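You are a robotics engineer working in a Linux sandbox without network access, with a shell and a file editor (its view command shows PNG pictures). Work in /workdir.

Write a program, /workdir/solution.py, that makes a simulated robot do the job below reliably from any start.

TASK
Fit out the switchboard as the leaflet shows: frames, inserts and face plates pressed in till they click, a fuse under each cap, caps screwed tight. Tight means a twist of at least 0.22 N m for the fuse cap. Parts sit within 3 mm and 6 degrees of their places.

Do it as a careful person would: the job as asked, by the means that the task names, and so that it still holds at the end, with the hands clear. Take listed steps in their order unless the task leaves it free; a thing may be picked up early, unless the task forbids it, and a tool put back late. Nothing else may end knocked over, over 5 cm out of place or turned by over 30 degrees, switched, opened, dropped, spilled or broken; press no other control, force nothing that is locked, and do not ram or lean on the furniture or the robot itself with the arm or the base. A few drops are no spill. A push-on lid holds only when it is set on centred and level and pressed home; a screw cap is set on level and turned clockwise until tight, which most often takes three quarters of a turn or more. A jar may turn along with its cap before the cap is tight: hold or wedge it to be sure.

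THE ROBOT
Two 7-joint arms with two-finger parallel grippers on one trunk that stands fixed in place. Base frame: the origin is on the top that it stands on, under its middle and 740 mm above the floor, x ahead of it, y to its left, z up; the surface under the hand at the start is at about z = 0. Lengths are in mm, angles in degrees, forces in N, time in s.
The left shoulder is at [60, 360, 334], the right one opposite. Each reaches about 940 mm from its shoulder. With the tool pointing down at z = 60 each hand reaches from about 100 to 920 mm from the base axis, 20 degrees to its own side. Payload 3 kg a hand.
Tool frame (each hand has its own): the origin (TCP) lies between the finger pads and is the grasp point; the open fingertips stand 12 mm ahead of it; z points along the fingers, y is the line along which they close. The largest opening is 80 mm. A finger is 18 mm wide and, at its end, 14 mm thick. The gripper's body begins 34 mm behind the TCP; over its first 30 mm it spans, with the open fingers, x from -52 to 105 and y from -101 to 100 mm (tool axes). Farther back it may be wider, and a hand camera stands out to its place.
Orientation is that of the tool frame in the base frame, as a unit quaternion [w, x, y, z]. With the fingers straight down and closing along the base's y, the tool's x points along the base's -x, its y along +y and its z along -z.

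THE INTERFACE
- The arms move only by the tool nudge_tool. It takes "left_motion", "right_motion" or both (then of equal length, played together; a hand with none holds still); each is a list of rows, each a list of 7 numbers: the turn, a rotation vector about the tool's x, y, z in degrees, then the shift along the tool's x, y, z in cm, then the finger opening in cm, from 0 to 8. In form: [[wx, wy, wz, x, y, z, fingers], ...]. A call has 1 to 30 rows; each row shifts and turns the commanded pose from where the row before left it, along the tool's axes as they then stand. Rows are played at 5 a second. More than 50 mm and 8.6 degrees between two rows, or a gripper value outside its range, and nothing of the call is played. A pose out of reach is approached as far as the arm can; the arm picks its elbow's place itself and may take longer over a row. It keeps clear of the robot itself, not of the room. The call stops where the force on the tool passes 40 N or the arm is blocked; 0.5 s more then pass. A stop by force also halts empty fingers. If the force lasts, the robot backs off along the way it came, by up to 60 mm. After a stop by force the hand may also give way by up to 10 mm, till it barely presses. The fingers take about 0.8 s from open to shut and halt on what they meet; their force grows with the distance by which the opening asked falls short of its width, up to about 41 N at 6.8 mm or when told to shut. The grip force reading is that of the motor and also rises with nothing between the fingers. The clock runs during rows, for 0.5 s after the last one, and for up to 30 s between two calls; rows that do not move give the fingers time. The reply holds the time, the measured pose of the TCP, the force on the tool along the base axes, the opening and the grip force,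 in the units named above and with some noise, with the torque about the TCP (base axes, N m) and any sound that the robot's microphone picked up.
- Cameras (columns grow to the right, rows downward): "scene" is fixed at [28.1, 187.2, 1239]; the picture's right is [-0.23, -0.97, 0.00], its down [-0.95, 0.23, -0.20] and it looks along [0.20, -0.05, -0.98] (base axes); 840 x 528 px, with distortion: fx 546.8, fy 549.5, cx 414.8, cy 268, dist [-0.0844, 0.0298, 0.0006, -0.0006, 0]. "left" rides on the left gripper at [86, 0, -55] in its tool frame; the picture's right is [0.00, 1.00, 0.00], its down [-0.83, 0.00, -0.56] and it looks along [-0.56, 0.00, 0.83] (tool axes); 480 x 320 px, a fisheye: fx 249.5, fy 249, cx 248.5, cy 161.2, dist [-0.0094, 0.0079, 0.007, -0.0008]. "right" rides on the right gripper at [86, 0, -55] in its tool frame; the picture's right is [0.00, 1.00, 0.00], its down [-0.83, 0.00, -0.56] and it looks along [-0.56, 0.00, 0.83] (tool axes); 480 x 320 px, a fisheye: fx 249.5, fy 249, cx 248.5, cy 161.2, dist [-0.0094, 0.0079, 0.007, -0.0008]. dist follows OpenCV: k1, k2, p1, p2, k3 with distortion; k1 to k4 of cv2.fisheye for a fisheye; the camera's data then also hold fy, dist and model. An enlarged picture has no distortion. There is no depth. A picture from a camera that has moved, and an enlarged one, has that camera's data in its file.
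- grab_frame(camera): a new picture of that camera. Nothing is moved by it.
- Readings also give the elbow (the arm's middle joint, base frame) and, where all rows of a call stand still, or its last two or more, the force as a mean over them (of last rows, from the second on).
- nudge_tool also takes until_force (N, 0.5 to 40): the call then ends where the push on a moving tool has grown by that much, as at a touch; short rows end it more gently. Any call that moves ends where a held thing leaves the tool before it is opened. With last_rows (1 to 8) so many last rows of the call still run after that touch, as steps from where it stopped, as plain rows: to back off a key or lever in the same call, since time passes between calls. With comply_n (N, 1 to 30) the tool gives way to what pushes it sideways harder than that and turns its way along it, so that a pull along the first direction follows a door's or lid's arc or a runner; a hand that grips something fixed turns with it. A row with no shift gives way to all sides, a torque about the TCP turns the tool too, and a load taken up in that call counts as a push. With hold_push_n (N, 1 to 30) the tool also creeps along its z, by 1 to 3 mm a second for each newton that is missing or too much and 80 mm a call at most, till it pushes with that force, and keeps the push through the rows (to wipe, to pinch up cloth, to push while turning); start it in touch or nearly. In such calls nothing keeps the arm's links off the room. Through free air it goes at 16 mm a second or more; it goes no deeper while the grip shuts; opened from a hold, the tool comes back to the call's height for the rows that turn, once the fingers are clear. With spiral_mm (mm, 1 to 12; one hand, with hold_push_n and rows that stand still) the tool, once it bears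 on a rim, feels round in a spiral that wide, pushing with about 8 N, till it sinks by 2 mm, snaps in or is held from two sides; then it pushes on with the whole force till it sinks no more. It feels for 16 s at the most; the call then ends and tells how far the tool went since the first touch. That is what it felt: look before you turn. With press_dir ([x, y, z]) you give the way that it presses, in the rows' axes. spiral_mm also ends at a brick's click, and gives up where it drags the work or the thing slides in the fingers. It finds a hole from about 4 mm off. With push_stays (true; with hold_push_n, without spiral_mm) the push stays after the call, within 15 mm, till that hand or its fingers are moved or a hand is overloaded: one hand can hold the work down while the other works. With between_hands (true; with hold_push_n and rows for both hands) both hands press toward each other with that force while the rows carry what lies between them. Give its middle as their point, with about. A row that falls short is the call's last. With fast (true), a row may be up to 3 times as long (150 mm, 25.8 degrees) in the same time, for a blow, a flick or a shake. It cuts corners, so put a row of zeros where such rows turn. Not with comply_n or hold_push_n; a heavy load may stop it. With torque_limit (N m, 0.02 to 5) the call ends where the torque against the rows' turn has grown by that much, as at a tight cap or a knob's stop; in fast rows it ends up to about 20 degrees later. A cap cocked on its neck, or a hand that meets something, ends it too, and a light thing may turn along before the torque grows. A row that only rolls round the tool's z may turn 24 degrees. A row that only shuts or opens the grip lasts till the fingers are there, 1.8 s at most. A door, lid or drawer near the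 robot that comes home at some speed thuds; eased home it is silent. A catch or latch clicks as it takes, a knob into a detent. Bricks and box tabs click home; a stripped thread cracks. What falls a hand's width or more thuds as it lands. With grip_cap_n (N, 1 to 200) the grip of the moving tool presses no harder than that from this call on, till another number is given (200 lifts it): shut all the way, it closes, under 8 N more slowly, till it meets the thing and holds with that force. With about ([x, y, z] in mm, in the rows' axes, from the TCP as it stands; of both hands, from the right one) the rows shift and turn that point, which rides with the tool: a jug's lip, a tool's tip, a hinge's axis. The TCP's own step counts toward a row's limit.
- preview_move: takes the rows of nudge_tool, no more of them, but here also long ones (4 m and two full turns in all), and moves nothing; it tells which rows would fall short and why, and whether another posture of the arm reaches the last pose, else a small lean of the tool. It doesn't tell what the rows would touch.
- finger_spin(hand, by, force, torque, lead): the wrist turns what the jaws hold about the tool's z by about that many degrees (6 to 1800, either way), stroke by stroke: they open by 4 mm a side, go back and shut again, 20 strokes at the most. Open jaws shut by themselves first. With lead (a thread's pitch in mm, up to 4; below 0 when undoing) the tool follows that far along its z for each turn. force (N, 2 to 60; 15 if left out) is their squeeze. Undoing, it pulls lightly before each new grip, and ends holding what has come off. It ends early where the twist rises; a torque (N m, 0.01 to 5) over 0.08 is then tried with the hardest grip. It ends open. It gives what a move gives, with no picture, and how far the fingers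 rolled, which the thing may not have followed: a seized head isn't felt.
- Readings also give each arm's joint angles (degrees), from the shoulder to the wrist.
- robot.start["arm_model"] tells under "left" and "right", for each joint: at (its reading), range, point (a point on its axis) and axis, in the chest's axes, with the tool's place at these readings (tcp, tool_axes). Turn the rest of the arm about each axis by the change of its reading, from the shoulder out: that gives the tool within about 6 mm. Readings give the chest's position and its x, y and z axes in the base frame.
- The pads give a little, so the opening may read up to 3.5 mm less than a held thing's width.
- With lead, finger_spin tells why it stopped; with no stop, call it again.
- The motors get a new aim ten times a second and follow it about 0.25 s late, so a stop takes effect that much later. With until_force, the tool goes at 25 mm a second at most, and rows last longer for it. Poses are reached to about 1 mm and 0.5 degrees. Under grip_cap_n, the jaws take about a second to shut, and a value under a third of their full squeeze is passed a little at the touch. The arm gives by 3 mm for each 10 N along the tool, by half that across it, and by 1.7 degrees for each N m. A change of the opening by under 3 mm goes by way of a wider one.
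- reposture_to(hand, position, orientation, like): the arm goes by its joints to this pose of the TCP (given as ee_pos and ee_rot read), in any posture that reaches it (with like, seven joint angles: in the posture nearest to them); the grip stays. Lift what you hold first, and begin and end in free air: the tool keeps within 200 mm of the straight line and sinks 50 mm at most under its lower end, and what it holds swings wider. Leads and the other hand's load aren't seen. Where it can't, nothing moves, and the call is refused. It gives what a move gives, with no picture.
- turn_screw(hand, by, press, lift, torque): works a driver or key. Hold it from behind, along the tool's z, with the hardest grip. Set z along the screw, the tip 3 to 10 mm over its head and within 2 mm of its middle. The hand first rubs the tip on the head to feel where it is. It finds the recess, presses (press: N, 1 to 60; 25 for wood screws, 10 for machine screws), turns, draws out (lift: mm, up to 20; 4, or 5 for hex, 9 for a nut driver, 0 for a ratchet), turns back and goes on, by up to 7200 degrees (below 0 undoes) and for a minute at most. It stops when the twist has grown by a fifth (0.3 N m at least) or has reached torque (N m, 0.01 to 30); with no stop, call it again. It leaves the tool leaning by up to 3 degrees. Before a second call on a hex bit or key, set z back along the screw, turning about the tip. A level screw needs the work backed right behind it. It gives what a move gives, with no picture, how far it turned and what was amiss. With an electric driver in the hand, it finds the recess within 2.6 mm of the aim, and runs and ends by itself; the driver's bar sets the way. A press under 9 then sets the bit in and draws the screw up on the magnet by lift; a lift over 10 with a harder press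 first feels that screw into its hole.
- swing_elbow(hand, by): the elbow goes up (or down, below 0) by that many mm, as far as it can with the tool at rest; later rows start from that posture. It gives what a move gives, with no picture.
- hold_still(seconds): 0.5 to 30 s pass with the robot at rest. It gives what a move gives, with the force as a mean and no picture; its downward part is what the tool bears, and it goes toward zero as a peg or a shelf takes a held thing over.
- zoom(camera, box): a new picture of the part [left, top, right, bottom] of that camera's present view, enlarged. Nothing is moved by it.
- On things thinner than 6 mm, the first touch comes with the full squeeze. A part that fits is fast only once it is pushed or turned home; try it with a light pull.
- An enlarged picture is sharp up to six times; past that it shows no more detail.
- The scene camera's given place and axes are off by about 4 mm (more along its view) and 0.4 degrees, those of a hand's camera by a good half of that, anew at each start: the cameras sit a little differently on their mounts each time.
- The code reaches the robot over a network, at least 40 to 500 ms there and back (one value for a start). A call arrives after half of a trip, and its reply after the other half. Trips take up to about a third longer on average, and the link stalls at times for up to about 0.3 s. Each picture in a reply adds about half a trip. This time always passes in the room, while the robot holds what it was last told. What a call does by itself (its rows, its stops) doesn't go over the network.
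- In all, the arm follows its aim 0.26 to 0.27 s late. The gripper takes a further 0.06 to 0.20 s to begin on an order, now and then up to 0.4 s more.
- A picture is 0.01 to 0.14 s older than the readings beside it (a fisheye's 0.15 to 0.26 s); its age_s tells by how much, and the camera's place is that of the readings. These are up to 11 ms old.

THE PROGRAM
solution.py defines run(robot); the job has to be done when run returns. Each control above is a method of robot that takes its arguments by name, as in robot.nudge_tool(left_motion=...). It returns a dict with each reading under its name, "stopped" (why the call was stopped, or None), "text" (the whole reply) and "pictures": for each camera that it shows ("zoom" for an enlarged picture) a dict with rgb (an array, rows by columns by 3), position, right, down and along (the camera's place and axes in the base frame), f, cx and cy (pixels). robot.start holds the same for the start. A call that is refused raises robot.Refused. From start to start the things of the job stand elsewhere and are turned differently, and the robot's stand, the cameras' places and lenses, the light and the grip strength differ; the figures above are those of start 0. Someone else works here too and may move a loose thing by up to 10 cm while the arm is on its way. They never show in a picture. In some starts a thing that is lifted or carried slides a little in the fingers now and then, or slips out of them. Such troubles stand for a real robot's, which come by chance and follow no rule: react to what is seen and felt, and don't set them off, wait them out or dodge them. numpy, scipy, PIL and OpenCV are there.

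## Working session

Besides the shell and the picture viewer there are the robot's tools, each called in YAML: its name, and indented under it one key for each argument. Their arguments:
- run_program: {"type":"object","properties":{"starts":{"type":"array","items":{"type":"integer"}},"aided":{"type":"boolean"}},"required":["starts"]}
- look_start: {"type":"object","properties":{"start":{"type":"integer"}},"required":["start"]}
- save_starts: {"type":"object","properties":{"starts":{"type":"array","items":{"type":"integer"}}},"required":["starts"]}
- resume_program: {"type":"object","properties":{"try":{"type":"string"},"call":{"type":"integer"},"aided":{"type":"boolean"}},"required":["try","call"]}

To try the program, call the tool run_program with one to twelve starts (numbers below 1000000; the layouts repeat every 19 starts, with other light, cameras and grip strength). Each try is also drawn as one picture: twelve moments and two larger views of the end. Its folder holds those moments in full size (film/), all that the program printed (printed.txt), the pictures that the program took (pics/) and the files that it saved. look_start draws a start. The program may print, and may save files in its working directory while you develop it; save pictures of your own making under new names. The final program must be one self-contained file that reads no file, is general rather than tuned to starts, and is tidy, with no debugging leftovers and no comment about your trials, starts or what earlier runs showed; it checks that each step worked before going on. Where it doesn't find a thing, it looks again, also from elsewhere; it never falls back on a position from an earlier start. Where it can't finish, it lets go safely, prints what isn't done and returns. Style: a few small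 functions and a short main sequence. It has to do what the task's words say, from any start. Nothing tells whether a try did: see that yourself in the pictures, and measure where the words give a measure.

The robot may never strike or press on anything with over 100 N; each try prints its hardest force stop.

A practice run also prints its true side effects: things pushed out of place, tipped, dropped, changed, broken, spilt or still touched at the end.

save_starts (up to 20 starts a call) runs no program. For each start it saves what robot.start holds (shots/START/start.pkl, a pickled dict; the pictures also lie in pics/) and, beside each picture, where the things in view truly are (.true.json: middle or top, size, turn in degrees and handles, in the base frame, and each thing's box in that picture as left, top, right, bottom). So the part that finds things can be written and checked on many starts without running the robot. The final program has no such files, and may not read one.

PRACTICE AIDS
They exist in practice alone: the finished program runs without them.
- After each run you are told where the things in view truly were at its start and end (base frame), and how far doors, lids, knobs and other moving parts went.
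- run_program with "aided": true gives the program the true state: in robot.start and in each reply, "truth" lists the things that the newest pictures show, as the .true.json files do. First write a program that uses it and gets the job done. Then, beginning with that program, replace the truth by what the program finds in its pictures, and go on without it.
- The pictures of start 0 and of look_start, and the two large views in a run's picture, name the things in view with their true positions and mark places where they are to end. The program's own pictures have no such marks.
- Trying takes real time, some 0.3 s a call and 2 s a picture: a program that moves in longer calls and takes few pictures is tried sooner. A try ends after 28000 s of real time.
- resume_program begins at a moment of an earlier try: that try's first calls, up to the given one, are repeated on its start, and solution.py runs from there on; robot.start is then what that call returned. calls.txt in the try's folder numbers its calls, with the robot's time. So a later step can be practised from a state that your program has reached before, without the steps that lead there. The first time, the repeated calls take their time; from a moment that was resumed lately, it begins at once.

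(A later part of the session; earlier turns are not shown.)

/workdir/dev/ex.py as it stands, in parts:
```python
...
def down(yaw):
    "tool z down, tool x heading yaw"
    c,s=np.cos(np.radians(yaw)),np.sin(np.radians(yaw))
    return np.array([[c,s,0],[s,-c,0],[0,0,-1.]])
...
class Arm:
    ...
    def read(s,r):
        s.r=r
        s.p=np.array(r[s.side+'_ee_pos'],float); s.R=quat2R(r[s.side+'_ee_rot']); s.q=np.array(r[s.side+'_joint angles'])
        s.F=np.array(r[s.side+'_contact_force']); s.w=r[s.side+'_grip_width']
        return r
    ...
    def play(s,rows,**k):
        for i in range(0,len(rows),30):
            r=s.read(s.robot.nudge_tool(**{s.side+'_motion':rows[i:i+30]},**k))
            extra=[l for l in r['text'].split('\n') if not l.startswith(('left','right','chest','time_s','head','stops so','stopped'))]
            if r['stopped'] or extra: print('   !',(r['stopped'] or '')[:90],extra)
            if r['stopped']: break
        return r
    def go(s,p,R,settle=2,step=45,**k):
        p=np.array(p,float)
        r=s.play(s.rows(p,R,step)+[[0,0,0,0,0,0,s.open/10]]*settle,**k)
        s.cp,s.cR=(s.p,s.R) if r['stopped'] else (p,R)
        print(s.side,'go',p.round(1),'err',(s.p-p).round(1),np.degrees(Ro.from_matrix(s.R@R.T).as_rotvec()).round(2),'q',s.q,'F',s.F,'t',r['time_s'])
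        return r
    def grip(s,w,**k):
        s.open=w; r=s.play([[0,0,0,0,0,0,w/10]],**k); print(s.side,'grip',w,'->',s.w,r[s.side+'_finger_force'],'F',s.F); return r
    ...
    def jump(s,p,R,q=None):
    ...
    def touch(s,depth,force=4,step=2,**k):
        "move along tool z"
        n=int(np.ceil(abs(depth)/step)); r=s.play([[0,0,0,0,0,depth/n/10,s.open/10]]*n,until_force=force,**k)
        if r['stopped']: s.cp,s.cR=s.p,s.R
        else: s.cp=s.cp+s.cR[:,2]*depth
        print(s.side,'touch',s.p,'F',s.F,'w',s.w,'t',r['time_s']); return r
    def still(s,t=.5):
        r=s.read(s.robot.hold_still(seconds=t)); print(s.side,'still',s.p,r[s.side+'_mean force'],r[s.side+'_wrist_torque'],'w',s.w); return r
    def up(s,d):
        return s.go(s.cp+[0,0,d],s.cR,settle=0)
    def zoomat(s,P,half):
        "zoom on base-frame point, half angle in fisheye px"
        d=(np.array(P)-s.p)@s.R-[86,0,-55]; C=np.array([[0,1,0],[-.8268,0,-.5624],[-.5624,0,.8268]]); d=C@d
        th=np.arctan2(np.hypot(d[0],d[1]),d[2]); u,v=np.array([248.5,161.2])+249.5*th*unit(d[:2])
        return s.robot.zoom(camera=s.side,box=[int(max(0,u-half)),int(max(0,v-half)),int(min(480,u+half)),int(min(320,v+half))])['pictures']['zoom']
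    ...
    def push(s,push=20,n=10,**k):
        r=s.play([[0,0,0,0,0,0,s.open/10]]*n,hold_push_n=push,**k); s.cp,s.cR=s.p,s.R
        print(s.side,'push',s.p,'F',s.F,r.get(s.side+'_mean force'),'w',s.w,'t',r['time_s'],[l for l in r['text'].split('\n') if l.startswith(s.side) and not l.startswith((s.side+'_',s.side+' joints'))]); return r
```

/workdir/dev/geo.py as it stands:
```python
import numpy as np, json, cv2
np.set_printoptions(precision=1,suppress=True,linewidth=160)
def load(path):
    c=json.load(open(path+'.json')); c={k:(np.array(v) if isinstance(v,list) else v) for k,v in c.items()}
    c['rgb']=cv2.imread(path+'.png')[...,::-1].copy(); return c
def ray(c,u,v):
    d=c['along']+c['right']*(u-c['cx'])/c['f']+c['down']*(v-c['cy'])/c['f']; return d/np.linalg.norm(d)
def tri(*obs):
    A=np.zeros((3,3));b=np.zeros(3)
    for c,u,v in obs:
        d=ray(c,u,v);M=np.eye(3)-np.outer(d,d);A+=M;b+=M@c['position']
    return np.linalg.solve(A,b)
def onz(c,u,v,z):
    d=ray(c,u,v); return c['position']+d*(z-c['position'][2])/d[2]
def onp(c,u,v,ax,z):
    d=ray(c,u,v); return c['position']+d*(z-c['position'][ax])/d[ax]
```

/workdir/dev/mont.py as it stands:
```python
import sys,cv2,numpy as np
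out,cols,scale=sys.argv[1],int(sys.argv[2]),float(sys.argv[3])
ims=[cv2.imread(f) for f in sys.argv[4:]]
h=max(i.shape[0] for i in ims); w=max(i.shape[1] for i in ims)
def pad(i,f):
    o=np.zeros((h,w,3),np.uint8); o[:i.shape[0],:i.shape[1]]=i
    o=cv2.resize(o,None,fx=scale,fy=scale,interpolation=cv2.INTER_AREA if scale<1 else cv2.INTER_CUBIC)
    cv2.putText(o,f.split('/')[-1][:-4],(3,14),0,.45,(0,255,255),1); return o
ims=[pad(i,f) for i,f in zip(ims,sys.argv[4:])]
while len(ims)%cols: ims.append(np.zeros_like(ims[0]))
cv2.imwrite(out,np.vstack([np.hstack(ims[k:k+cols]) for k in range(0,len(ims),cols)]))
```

resume_program:
  try: "009_start2"
  call: 55

```text
start 2: the program ran to its end; ended at 200 s after 64 calls; force stops 2, the hardest at 42 N; side effects: none; picture: runs/010_start2/film.png
truly, at the start (base frame, mm): cartridge fuse middle [399.0, -197.0, 18.0], turned -97.0 degrees; cartridge fuse middle [292.0, -184.0, 18.0], turned 59.0 degrees; socket insert middle [341.0, -291.0, 13.0], turned 100.0 degrees; socket insert middle [188.0, -189.0, 13.0], turned 86.0 degrees; socket insert middle [445.0, -290.0, 13.0], turned 45.0 degrees; face plate middle [481.0, 151.0, 5.0], turned 10.0 degrees; grey mounting frame middle [437.0, 334.0, 7.0], turned -92.0 degrees; switch insert middle [423.0, -431.0, 13.0], turned 175.0 degrees; pilot lamp middle [210.0, 46.0, 13.0], turned 33.0 degrees; switch insert middle [481.0, -384.0, 13.0], turned -172.0 degrees; face plate middle [486.0, 463.0, 5.0], turned -118.0 degrees; green mounting frame middle [131.0, 70.0, 7.0], turned -173.0 degrees; blank insert middle [501.0, 15.0, 13.0], turned -135.0 degrees; bell push middle [212.0, -21.0, 13.0], turned 107.0 degrees; blank insert middle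 [124.0, -167.0, 13.0], turned 98.0 degrees; face plate middle [410.0, 606.0, 5.0], turned -81.0 degrees
truly, at the end (base frame, mm): cartridge fuse middle [378.0, -36.0, 42.0], turned -97.0 degrees; cartridge fuse middle [292.0, -184.0, 18.0], turned 59.0 degrees; socket insert middle [340.0, 142.0, 52.0], turned 91.0 degrees; socket insert middle [188.0, -189.0, 13.0], turned 86.0 degrees; socket insert middle [445.0, -290.0, 13.0], turned 45.0 degrees; face plate middle [504.0, 201.0, 5.0], turned 14.0 degrees; grey mounting frame middle [340.0, 142.0, 51.0], turned -90.0 degrees; switch insert middle [423.0, -431.0, 13.0], turned 175.0 degrees; pilot lamp middle [210.0, 46.0, 13.0], turned 33.0 degrees; switch insert middle [481.0, -384.0, 13.0], turned -172.0 degrees; face plate middle [340.0, 142.0, 57.0], turned -89.0 degrees; green mounting frame middle [131.0, 70.0, 7.0], turned -173.0 degrees; blank insert middle [501.0, 15.0, 13.0], turned -135.0 degrees; bell push middle [212.0, -21.0, 13.0], turned 107.0 degrees; blank insert middle [124.0, -167.0, 13.0], turned 98.0 degrees; face plate middle [410.0, 606.0, 5.0], turned -81.0 degrees
ch as was asked; the  []
left touch [388.1 143.1  73.8] F [-0.3  0.   0.3] w 0.0 t 162.4
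left push [388.  142.7  73.6] F [-2.2  3.4 13.2] [-1.75, 3.3, 14.08] w 0.0 t 165.0 []
left go [388.  142.7 103.6] err [-0.6  0.  -6.5] [ 0.    0.11 -0.  ] q [ 27.6   4.4   5.6 157.4  -0.9  18.2  34. ] F [ 0.2 -0.2 -1.4] t 165.8
left grip 80 -> 79.7 0.2 F [ 0.8  0.5 -0.1]
left jump [340.3 142.3 130. ] err [0.  0.2 0. ] [-0.24  0.08  0.08] q [ 31.4  -7.5   7.  164.5   2.8  23.  -54.1] dq [ 1.  0. -1.  0.  0. -0. -0.] t 170.0 
left jump [400. 450. 250.] err [-0.4  0.5  0.5] [-0.11 -0.11  0.34] q [-12.7 -28.5  -2.4 160.2  -1.3  48.2 -13.5] dq [ 1. -0. -1.  0. -0. -0.  0.] t 172.2 
right jump [ 399. -197.  130.] err [-0.2 -0.4  0.2] [ 0.    0.11 -0.23] q [ 22.1  -4.5   3.7 160.7   0.9  23.9  25.2] dq [ 1. -0. -1.  0. -0.  0.  0.] t 173.3 
right grip 30 -> 30.0 0.0 F [-0.5  0.4  0.5]
right go [ 399. -197.   44.] err [ 0.9  0.9 -0.8] [-0.11  0.23 -0.23] q [ 22.5  14.2   2.3 158.2  -3.7   7.9  28.6] F [ 1.6 -0.1  0.6] t 175.5
right go [ 399. -197.   36.] err [-0.3  0.3 -0.4] [ 0.    0.11 -0.23] q [ 23.   15.8   1.7 158.1  -4.    6.2  28.9] F [0.1 0.5 0. ] t 177.3
right grip 0 -> 10.9 24.1 F [-0.4 -0.9  0.2]
right go [ 399. -197.  130.] err [-0.3 -0.5 -0.6] [ 0.    0.11 -0.23] q [ 20.8  -4.3   5.  160.7   1.   23.7  25. ] F [ 0.1  0.7 -0.2] t 179.5
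right jump [377.7 -35.9 130. ] err [-0.3  0.   0.1] [0.11 0.11 0.23] q [ 30.4   6.2  14.7 146.5  -3.   27.6  47.5] dq [-6.  0.  6.  0. -1.  0.  0.] t 181.0 
right jump [377.7 -35.9  86. ] err [0.1 0.1 0. ] [0.11 0.11 0.11] q [ 36.9  13.4   7.8 146.   -4.7  20.8  48.8] dq [-1.  0.  0.  0.  0. -0. -0.] t 182.0 
   ! stopped in row 28 (right hand): the force on the tool changed by as much as was asked; the []
right touch [377.6 -35.1  59.7] F [ 0.1 -1.   0.5] w 10.9 t 188.3
right still [377.6 -35.1  59.7] [0.22, -0.21, -0.14] [0.05, -0.01, 0.0] w 10.9
   ! stopped in row 5 (right hand): it sank and bears again, or is held from two sides; the com ['the right tool went since the first touch: [0.9, -1.2, 0.1]']
right spiral [378.7 -36.4  59.6] F [-0.8 -0.1  1.4] [-0.95, -1.71, 7.88] w 10.9 t 196.2 []
right grip 25 -> 25.1 0.1 F [ 1.1  0.6 -0.4]
right go [378.7 -36.4 109.6] err [-1.9 -0.4 -2.2] [ 0.   -0.    0.11] q [ 35.9   9.7   9.1 146.5  -3.   24.1  47.2] F [-0.6 -0.8  0.7] t 198.4
right jump [440.5 -35.  105.6] err [ 0.4  0.2 -0.1] [0.   0.13 0.11] q [ 33.   15.7   7.1 137.2  -3.7  27.5  43. ] dq [-1.  0.  1. -0. -0.  0.  0.] t 199.6
```

```bash
cd /workdir; grep -v 'jump' runs/010_start2/printed.txt | head -34 | cut -c1-150;  python3 dev/mont.py pics/a.png 5 .75 runs/010_start2/pics/*zoom.png; ls runs/010_start2/pics/*.png | xargs -n1 basename | xargs; tail -1 runs/010_start2/calls.txt
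```

```text
right grip 58 -> 57.9 0.1 F [-0.4 -0.1 -0.6]
right go [ 341.  -291.    39.5] err [1.4 1.7 0. ] [-0.01  0.11 -0.02] q [-77.8 -32.7 115.7 163.4  88.   29.2 -55.7] F [-0.1 -0.2  0.5] t 84.5
right go [ 341.  -291.    31.5] err [0.3 0.8 1.3] [ 0.1   0.12 -0.02] q [-79.6 -34.1 118.  162.8  90.7  29.8 -57.7] F [-0.5 -0.2  0.2] t 86.3
right grip 0 -> 44.1 24.4 F [0.8 0.8 0.2]
right go [ 341. -291.  130.] err [0.3 0.7 0.4] [ 0.1   0.12 -0.02] q [-41.4 -40.6  74.  170.5  64.2  44.1 -38.3] F [ 0.3 -0.7  0.3] t 89.3
   ! stopped in row 23 (right hand): the force on the tool changed by as much as was asked; the []
right touch [340.6 141.6  70.8] F [-0.3 -0.3  0.3] w 44.1 t 99.4
right still [340.6 141.6  70.8] [-0.14, 0.01, 0.24] [-0.01, 0.01, 0.01] w 44.1
   !  ['the right tool went since the first touch: [0.4, 0.7, 0.0]']
right spiral [341.3 142.8  70.6] F [-8.2 -8.7  8.5] [0.65, -0.63, 7.82] w 44.1 t 117.7 []
right grip 55 -> 55.3 0.1 F [-0.6  0.1 -0.2]
right go [341.3 142.8  85.6] err [ 3.3  1.  -3.1] [ 0.   -0.46 -0.34] q [ 54.   28.1   6.3 120.5  -5.7  31.9  64.3] F [ 0.3  0.7 -1.3] t 120.2
right grip 0 -> 0.0 13.6 F [-0.9  0.1  0. ]
   ! stopped in row 5 (right hand): the force on the tool changed by as much as was asked; the  []
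right touch [340.3 142.3  76.4] F [-1.  -1.   0.8] w 0.0 t 124.0
right push [340.4 142.4  76.3] F [-3.6 -5.8 14.5] [-3.69, -6.54, 14.56] w 0.0 t 126.6 []
right go [340.4 142.4 106.3] err [-1.6  1.  -7.8] [0.   0.   0.11] q [ 54.1  25.7   6.7 121.6  -5.3  33.1  64.8] F [ 1.2  0.3 -0.1] t 127.4
left grip 80 -> 79.7 0.0 F [ 0.5  0.1 -0.4]
left go [486.  463.   23.5] err [0.7 0.  0.8] [-0.03 -0.11 -0.13] q [-11.   22.8  -1.8 146.5   4.1  10.6 -44.8] F [ 0.2 -0.6  0.9] t 133.2
left go [486.  463.   15.5] err [-0.2  0.2 -0.3] [-0.03 -0.11 -0.13] q [-11.3  24.5  -1.4 146.1   4.2   9.4 -44.9] F [ 0.9 -0.6  0.2] t 135.0
left grip 0 -> 73.4 23.1 F [0.1 0.4 0.2]
left go [486. 463. 130.] err [-1.8 -2.5 -0.7] [-0.14 -0.08 -0.13] q [ -9.4   3.8  -3.9 149.8   0.8  26.3 -42.1] F [ 0.  -0.1  0.1] t 137.8
   ! stopped in row 18 (left hand): the force on the tool changed by as much as was asked; the  ['heard: snap']
left touch [339.9 142.1  67.4] F [-2.4 -1.7 -3. ] w 73.4 t 145.8
left still [339.9 142.1  67.4] [-2.82, -1.15, -1.9] [-0.01, -0.03, -0.21] w 73.4
   ! stopped in row 5 (left hand): it sank and bears again, or is held from two sides; the comm ['the left tool went since the first touch: [0.0, 0.0,
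left spiral [339.9 142.1  67. ] F [ 2.4 -0.9 -1.1] [1.39, -1.86, 7.67] w 73.4 t 154.7 []
left grip 80 -> 79.8 0.1 F [ 0.4  0.5 -1.2]
left go [339.9 142.1  92. ] err [-0.6  1.4 -0.1] [ 0.   -0.11  0.11] q [ 24.4   0.8  13.1 164.4  -1.6  14.7  40.4] F [ 0.1  0.3 -0.2] t 157.0
left grip 0 -> 0.0 16.4 F [ 0.8 -0.3  0.2]
   ! stopped in row 11 (left hand): the force on the tool changed by as much as was asked; the  []
left touch [388.1 143.1  73.8] F [-0.3  0.   0.3] w 0.0 t 162.4
left push [388.  142.7  73.6] F [-2.2  3.4 13.2] [-1.75, 3.3, 14.08] w 0.0 t 165.0 []
left go [388.  142.7 103.6] err [-0.6  0.  -6.5] [ 0.    0.11 -0.  ] q [ 27.6   4.4   5.6 157.4  -0.9  18.2  34. ] F [ 0.2 -0.2 -1.4] t 165.8
084_zoom.png 090_zoom.png 110_zoom.png 115_zoom.png 126_zoom.png 137_zoom.png 142_zoom.png 146_zoom.png 148_zoom.png
119 199.6 s zoom
```

View /workdir/pics/a.png

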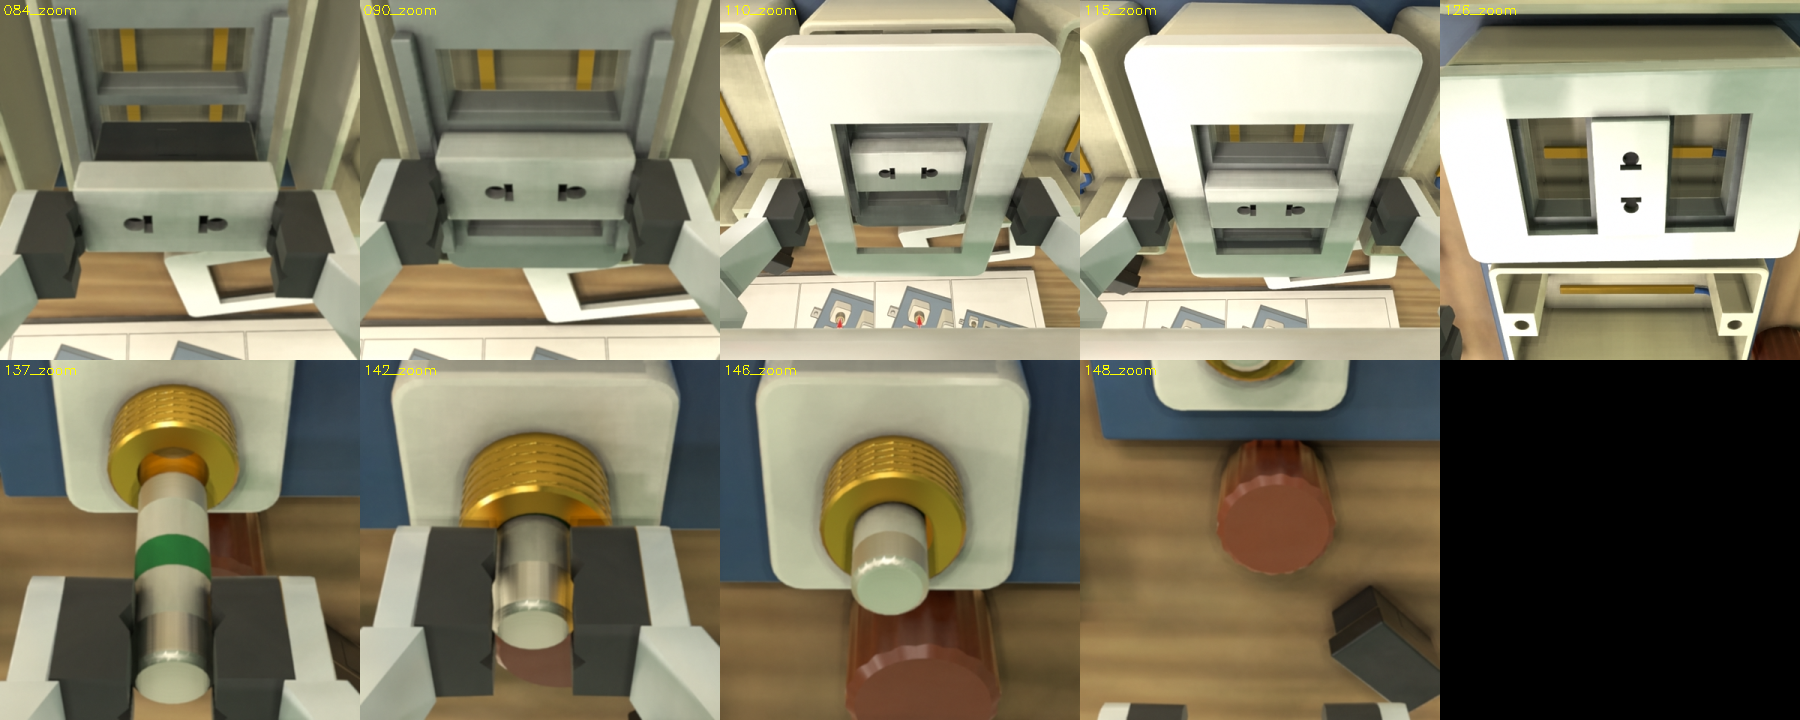

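```bash
cd /workdir; grep -n ' 99\.\| 100\.' runs/010_start2/calls.txt; cd dev; python3 -c "
from geo import *
c=load('/workdir/runs/010_start2/pics/148_zoom'); print(onz(c,(1275-1080)/.75,(526-360)/.75,30))
c=load('/workdir/runs/006_start2/pics/037_zoom'); print(onz(c,(600-360)/.75,(958-720)/.75,30))
c=load('/workdir/runs/006_start2/pics/040_zoom'); print([onz(c,(u-720)/.75,(v-720)/.75,20) for u,v in [(859,801),(964,801),(957,1025),(863,1025),(911,855),(911,981),(892,855),(930,855)]])
"; cd ..; cat > solution.py <<'E'
import sys; sys.path.insert(0,'/workdir/dev')
from ex import *
def run(robot):
    L,R=Arm(robot,'left'),Arm(robot,'right')
    R.open=0; R.still(); R.cR=down(179.8)
    R.touch(-4,5,1); R.still(); R.touch(6,3,1)
    for f in (10,15,20,25,30):
        R.push(f,8)
    R.touch(-16,5,1); R.still()
E
```

```text
66:66 99.4 s nudge_tool
67:67 100.5 s hold_still
[438.4 -30.6  30. ]
[439.2 -28.8  30. ]
[array([ 484.5, -187.4,   20. ]), array([ 449. , -187.3,   20. ]), array([ 449.2, -103.2,   20. ]), array([ 485. , -103.3,   20. ]), array([ 466.9, -168.8,   20. ]), array([ 466.8, -121.4,   20. ]), array([ 473.5, -168.8,   20. ]), array([ 460.3, -168.8,   20. ])]
```

resume_program:
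  try: "010_start2"
  call: 67

```text
start 2: the program ran to its end; ended at 116 s after 11 calls; force stops 0; side effects: black socket is still touched; grey frame is still touched; picture: runs/011_start2/film.png
truly, at the start (base frame, mm): cartridge fuse middle [399.0, -197.0, 18.0], turned -97.0 degrees; cartridge fuse middle [292.0, -184.0, 18.0], turned 59.0 degrees; socket insert middle [341.0, -291.0, 13.0], turned 100.0 degrees; socket insert middle [188.0, -189.0, 13.0], turned 86.0 degrees; socket insert middle [445.0, -290.0, 13.0], turned 45.0 degrees; face plate middle [481.0, 151.0, 5.0], turned 10.0 degrees; grey mounting frame middle [437.0, 334.0, 7.0], turned -92.0 degrees; switch insert middle [423.0, -431.0, 13.0], turned 175.0 degrees; pilot lamp middle [210.0, 46.0, 13.0], turned 33.0 degrees; switch insert middle [481.0, -384.0, 13.0], turned -172.0 degrees; face plate middle [486.0, 463.0, 5.0], turned -118.0 degrees; green mounting frame middle [131.0, 70.0, 7.0], turned -173.0 degrees; blank insert middle [501.0, 15.0, 13.0], turned -135.0 degrees; bell push middle [212.0, -21.0, 13.0], turned 107.0 degrees; blank insert middle [124.0, -167.0, 13.0], turned 98.0 degrees; face plate middle [410.0, 606.0, 5.0], turned -81.0 degrees
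truly, at the end (base frame, mm): cartridge fuse middle [399.0, -197.0, 18.0], turned -97.0 degrees; cartridge fuse middle [292.0, -184.0, 18.0], turned 59.0 degrees; socket insert middle [340.0, 142.0, 52.0], turned 90.0 degrees; socket insert middle [188.0, -189.0, 13.0], turned 86.0 degrees; socket insert middle [445.0, -290.0, 13.0], turned 45.0 degrees; face plate middle [504.0, 201.0, 5.0], turned 14.0 degrees; grey mounting frame middle [340.0, 142.0, 51.0], turned -90.0 degrees; pilot lamp middle [210.0, 46.0, 13.0], turned 33.0 degrees; switch insert middle [481.0, -384.0, 13.0], turned -172.0 degrees; face plate middle [486.0, 463.0, 5.0], turned -118.0 degrees; green mounting frame middle [131.0, 70.0, 7.0], turned -173.0 degrees; blank insert middle [501.0, 15.0, 13.0], turned -135.0 degrees; bell push middle [212.0, -21.0, 13.0], turned 107.0 degrees; blank insert middle [124.0, -167.0, 13.0], turned 98.0 degrees; face plate middle [410.0, 606.0, 5.0], turned -81.0 degrees; fuse cap middle [438.0, -29.0, 15.0], turned 86.0 degrees
right still [340.2 142.2  85.8] [-0.14, -0.69, -0.17] [-0.01, 0.0, 0.05] w 44.1
right touch [340.4 142.5  90.4] F [-0.2  0.6 -0.2] w 44.1 t 99.8
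right still [340.4 142.4  90.2] [-0.04, -0.2, -0.06] [-0.02, 0.02, 0.01] w 44.1
right touch [340.6 141.9  84.4] F [-0.4 -0.3 -0.1] w 44.1 t 102.7
right push [340.8 142.3  71.2] F [-2.2 -4.2 10.4] [-1.42, -2.3, 6.45] w 44.1 t 104.9 []
right push [340.9 142.5  71.2] F [-3.6 -7.5 16.6] [-3.65, -6.7, 14.89] w 44.1 t 107.1 []
right push [340.9 142.5  71.1] F [-4.1 -8.4 19.4] [-4.62, -8.59, 19.44] w 44.1 t 109.3 []
right push [340.9 142.6  71. ] F [ -7.1 -11.7  25.9] [-6.02, -10.15, 24.5] w 44.1 t 111.5 []
right push [341.  142.6  70.4] F [-4.9 -8.6 29.5] [-5.65, -11.05, 28.76] w 44.1 t 113.7 []
   ! stopped in row 2 (right hand): the force on the tool changed by as much as was asked; the  []
right touch [340.9 142.4  70.4] F [-0.8 -1.1  1.9] w 44.1 t 114.7
right still [340.2 142.   70.5] [0.64, -0.28, 0.6] [-0.03, -0.02, 0.02] w 44.1
```

```bash
cd /workdir; cat > solution.py <<'E'
import sys; sys.path.insert(0,'/workdir/dev')
from ex import *
def pick(A,x,y,tip,yaw,w,close=0,**k):
    A.jump([x,y,130],down(yaw)); A.grip(w); A.go([x,y,tip+20],down(yaw),settle=0); A.go([x,y,tip+12],down(yaw),step=2); A.grip(close,**k); A.go([x,y,130],down(yaw),settle=0)
def spin(R,**k):
    r=R.read(R.robot.finger_spin(hand='right',**k)); R.cp,R.cR=R.p,R.R
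    print(k,R.p,R.w,r['time_s'],R.q[6],[l for l in r['text'].split('\n') if not l.startswith(('left','right_','chest','head','stops so'))])
def run(robot):
    L,R=Arm(robot,'left'),Arm(robot,'right')
    pick(R,438,-29,12,180,55); R.jump([377.7,-35.9,130],down(180)); R.jump([377.7,-35.9,90],down(180)); R.zoomat(R.p-[0,0,25],70)
    R.touch(28,3,1); R.still(); R.zoomat(R.p-[0,0,15],70)
    spin(R,by=360,force=20,torque=.3,lead=2); R.zoomat(R.p-[0,0,15],70)
    spin(R,by=720,force=20,torque=.3,lead=2); R.zoomat(R.p-[0,0,15],70)
    R.grip(0); R.still()
    for i in range(3):
        r=R.play([[0,0,3,0,0,0,0]]*10,torque_limit=.3); print(r['right_wrist_torque'],R.q[6]); R.still()
    R.grip(50); R.up(50);R.zoomat([377.7,-35.9,50],50)
E
```

```text
(no output)
```

resume_program:
  try: "010_start2"
  call: 118

```text
start 2: the program ran to its end; ended at 304 s after 27 calls; force stops 0; side effects: none; picture: runs/012_start2/film.png
truly, at the start (base frame, mm): cartridge fuse middle [399.0, -197.0, 18.0], turned -97.0 degrees; cartridge fuse middle [292.0, -184.0, 18.0], turned 59.0 degrees; socket insert middle [341.0, -291.0, 13.0], turned 100.0 degrees; socket insert middle [188.0, -189.0, 13.0], turned 86.0 degrees; socket insert middle [445.0, -290.0, 13.0], turned 45.0 degrees; face plate middle [481.0, 151.0, 5.0], turned 10.0 degrees; grey mounting frame middle [437.0, 334.0, 7.0], turned -92.0 degrees; switch insert middle [423.0, -431.0, 13.0], turned 175.0 degrees; pilot lamp middle [210.0, 46.0, 13.0], turned 33.0 degrees; switch insert middle [481.0, -384.0, 13.0], turned -172.0 degrees; face plate middle [486.0, 463.0, 5.0], turned -118.0 degrees; green mounting frame middle [131.0, 70.0, 7.0], turned -173.0 degrees; blank insert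 middle [501.0, 15.0, 13.0], turned -135.0 degrees; bell push middle [212.0, -21.0, 13.0], turned 107.0 degrees; blank insert middle [124.0, -167.0, 13.0], turned 98.0 degrees; face plate middle [410.0, 606.0, 5.0], turned -81.0 degrees
truly, at the end (base frame, mm): cartridge fuse middle [292.0, -184.0, 18.0], turned 59.0 degrees; black mounting frame middle [152.0, 462.0, 7.0], turned 20.0 degrees; socket insert middle [340.0, 142.0, 52.0], turned 90.0 degrees; socket insert middle [188.0, -189.0, 13.0], turned 86.0 degrees; socket insert middle [445.0, -290.0, 13.0], turned 45.0 degrees; face plate middle [504.0, 201.0, 5.0], turned 14.0 degrees; grey mounting frame middle [340.0, 142.0, 51.0], turned -90.0 degrees; switch insert middle [423.0, -431.0, 13.0], turned 175.0 degrees; pilot lamp middle [210.0, 46.0, 13.0], turned 33.0 degrees; switch insert middle [481.0, -384.0, 13.0], turned -172.0 degrees; face plate middle [340.0, 142.0, 57.0], turned -91.0 degrees; green mounting frame middle [131.0, 70.0, 7.0], turned -173.0 degrees; blank insert middle [501.0, 15.0, 13.0], turned -135.0 degrees; bell push middle [212.0, -21.0, 13.0], turned 107.0 degrees; blank insert middle [124.0, -167.0, 13.0], turned 98.0 degrees; face plate middle [410.0, 606.0, 5.0], turned -81.0 degrees
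right jump [438. -29. 130.] err [-0.2  0.1  0. ] [ 0.    0.   -0.11] q [ 34.   12.3   6.9 137.1  -2.9  30.7  43.4] dq [-1. -0.  1.  0. -0.  0.  0.] t 188.0 
right grip 55 -> 55.2 0.0 F [-0.2  0.6  0. ]
right go [438. -29.  32.] err [ 0.8  1.2 -0.8] [ 0.    0.11 -0.11] q [ 35.7  27.3   4.5 134.5  -6.5  18.4  46. ] F [-0.5 -0.4  0.1] t 190.4
right go [438. -29.  24.] err [ 0.1  0.2 -0.1] [ 0.    0.   -0.11] q [ 36.   28.3   4.2 134.5  -6.7  17.3  46.2] F [ 0.6 -0.6 -0.2] t 192.2
right grip 0 -> 33.6 23.8 F [ 0.6  0.2 -0.4]
right go [438. -29. 130.] err [-1.4  0.6  0.8] [ 0.    0.   -0.23] q [ 33.8  12.1   7.3 137.2  -3.   30.8  43.7] F [ 0.5 -0.1 -0.6] t 195.1
right jump [377.7 -35.9 130. ] err [-0.5  0.2 -0.3] [ 0.    0.   -0.11] q [ 36.    6.2   9.3 146.5  -2.2  27.5  47.3] dq [-1.  0.  1.  0. -0. -0.  0.] t 196.2 
right jump [377.7 -35.9  90. ] err [0.3 0.3 0.2] [ 0.    0.   -0.11] q [ 36.4  12.7   8.3 146.   -5.   21.5  49.3] dq [-3.  0.  3. -0. -2.  0.  1.] t 197.2 
   ! stopped in row 23 (right hand): the force on the tool changed by as much as was asked; the []
right touch [377.5 -35.4  69.8] F [ 0.7  0.1 -0.7] w 33.6 t 202.5
right still [377.5 -35.4  69.8] [-0.17, 0.03, 0.06] [0.05, -0.03, 0.0] w 33.6
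{'by': 360, 'force': 20, 'torque': 0.3, 'lead': 2} [378.1 -35.8  67.3] 51.3 233.6 38.0 ['time_s: 233.6', 'fingers rolled: 360.0', 'strokes: 4']
{'by': 720, 'force': 20, 'torque': 0.3, 'lead': 2} [377.8 -36.   63.8] 51.3 287.1 40.6 ['time_s: 287.1', 'fingers rolled: 720.0', 'strokes: 6']
right grip 0 -> 33.2 24.4 F [ 0.  -0.4  0.7]
right still [377.8 -35.9  63.8] [-0.13, 0.31, 0.18] [0.02, -0.01, 0.01] w 33.2
[-0.14, 0.06, 0.03] 66.5
right still [377.8 -35.8  63.6] [-0.1, 1.2, 0.43] [-0.15, 0.08, -0.02] w 33.2
[-0.05, -0.07, 0.03] 93.0
right still [377.9 -35.7  63.5] [0.69, 0.66, -3.6] [-0.02, -0.02, 0.01] w 33.2
[-0.02, 0.28, 0.03] 114.6
right still [378.1 -35.7  63.4] [0.87, 0.54, 0.1] [0.04, 0.27, 0.01] w 33.2
right grip 50 -> 50.2 0.0 F [ 0.7  0.7 -0.4]
right go [377.8 -36.  113.8] err [-1.2 -0.5 -0.7] [  0.94  -1.08 -89.93] q [104.   15.9 -54.1 145.4  26.5  27.8 118. ] F [-0.3 -1.  -0.3] t 304.1
```

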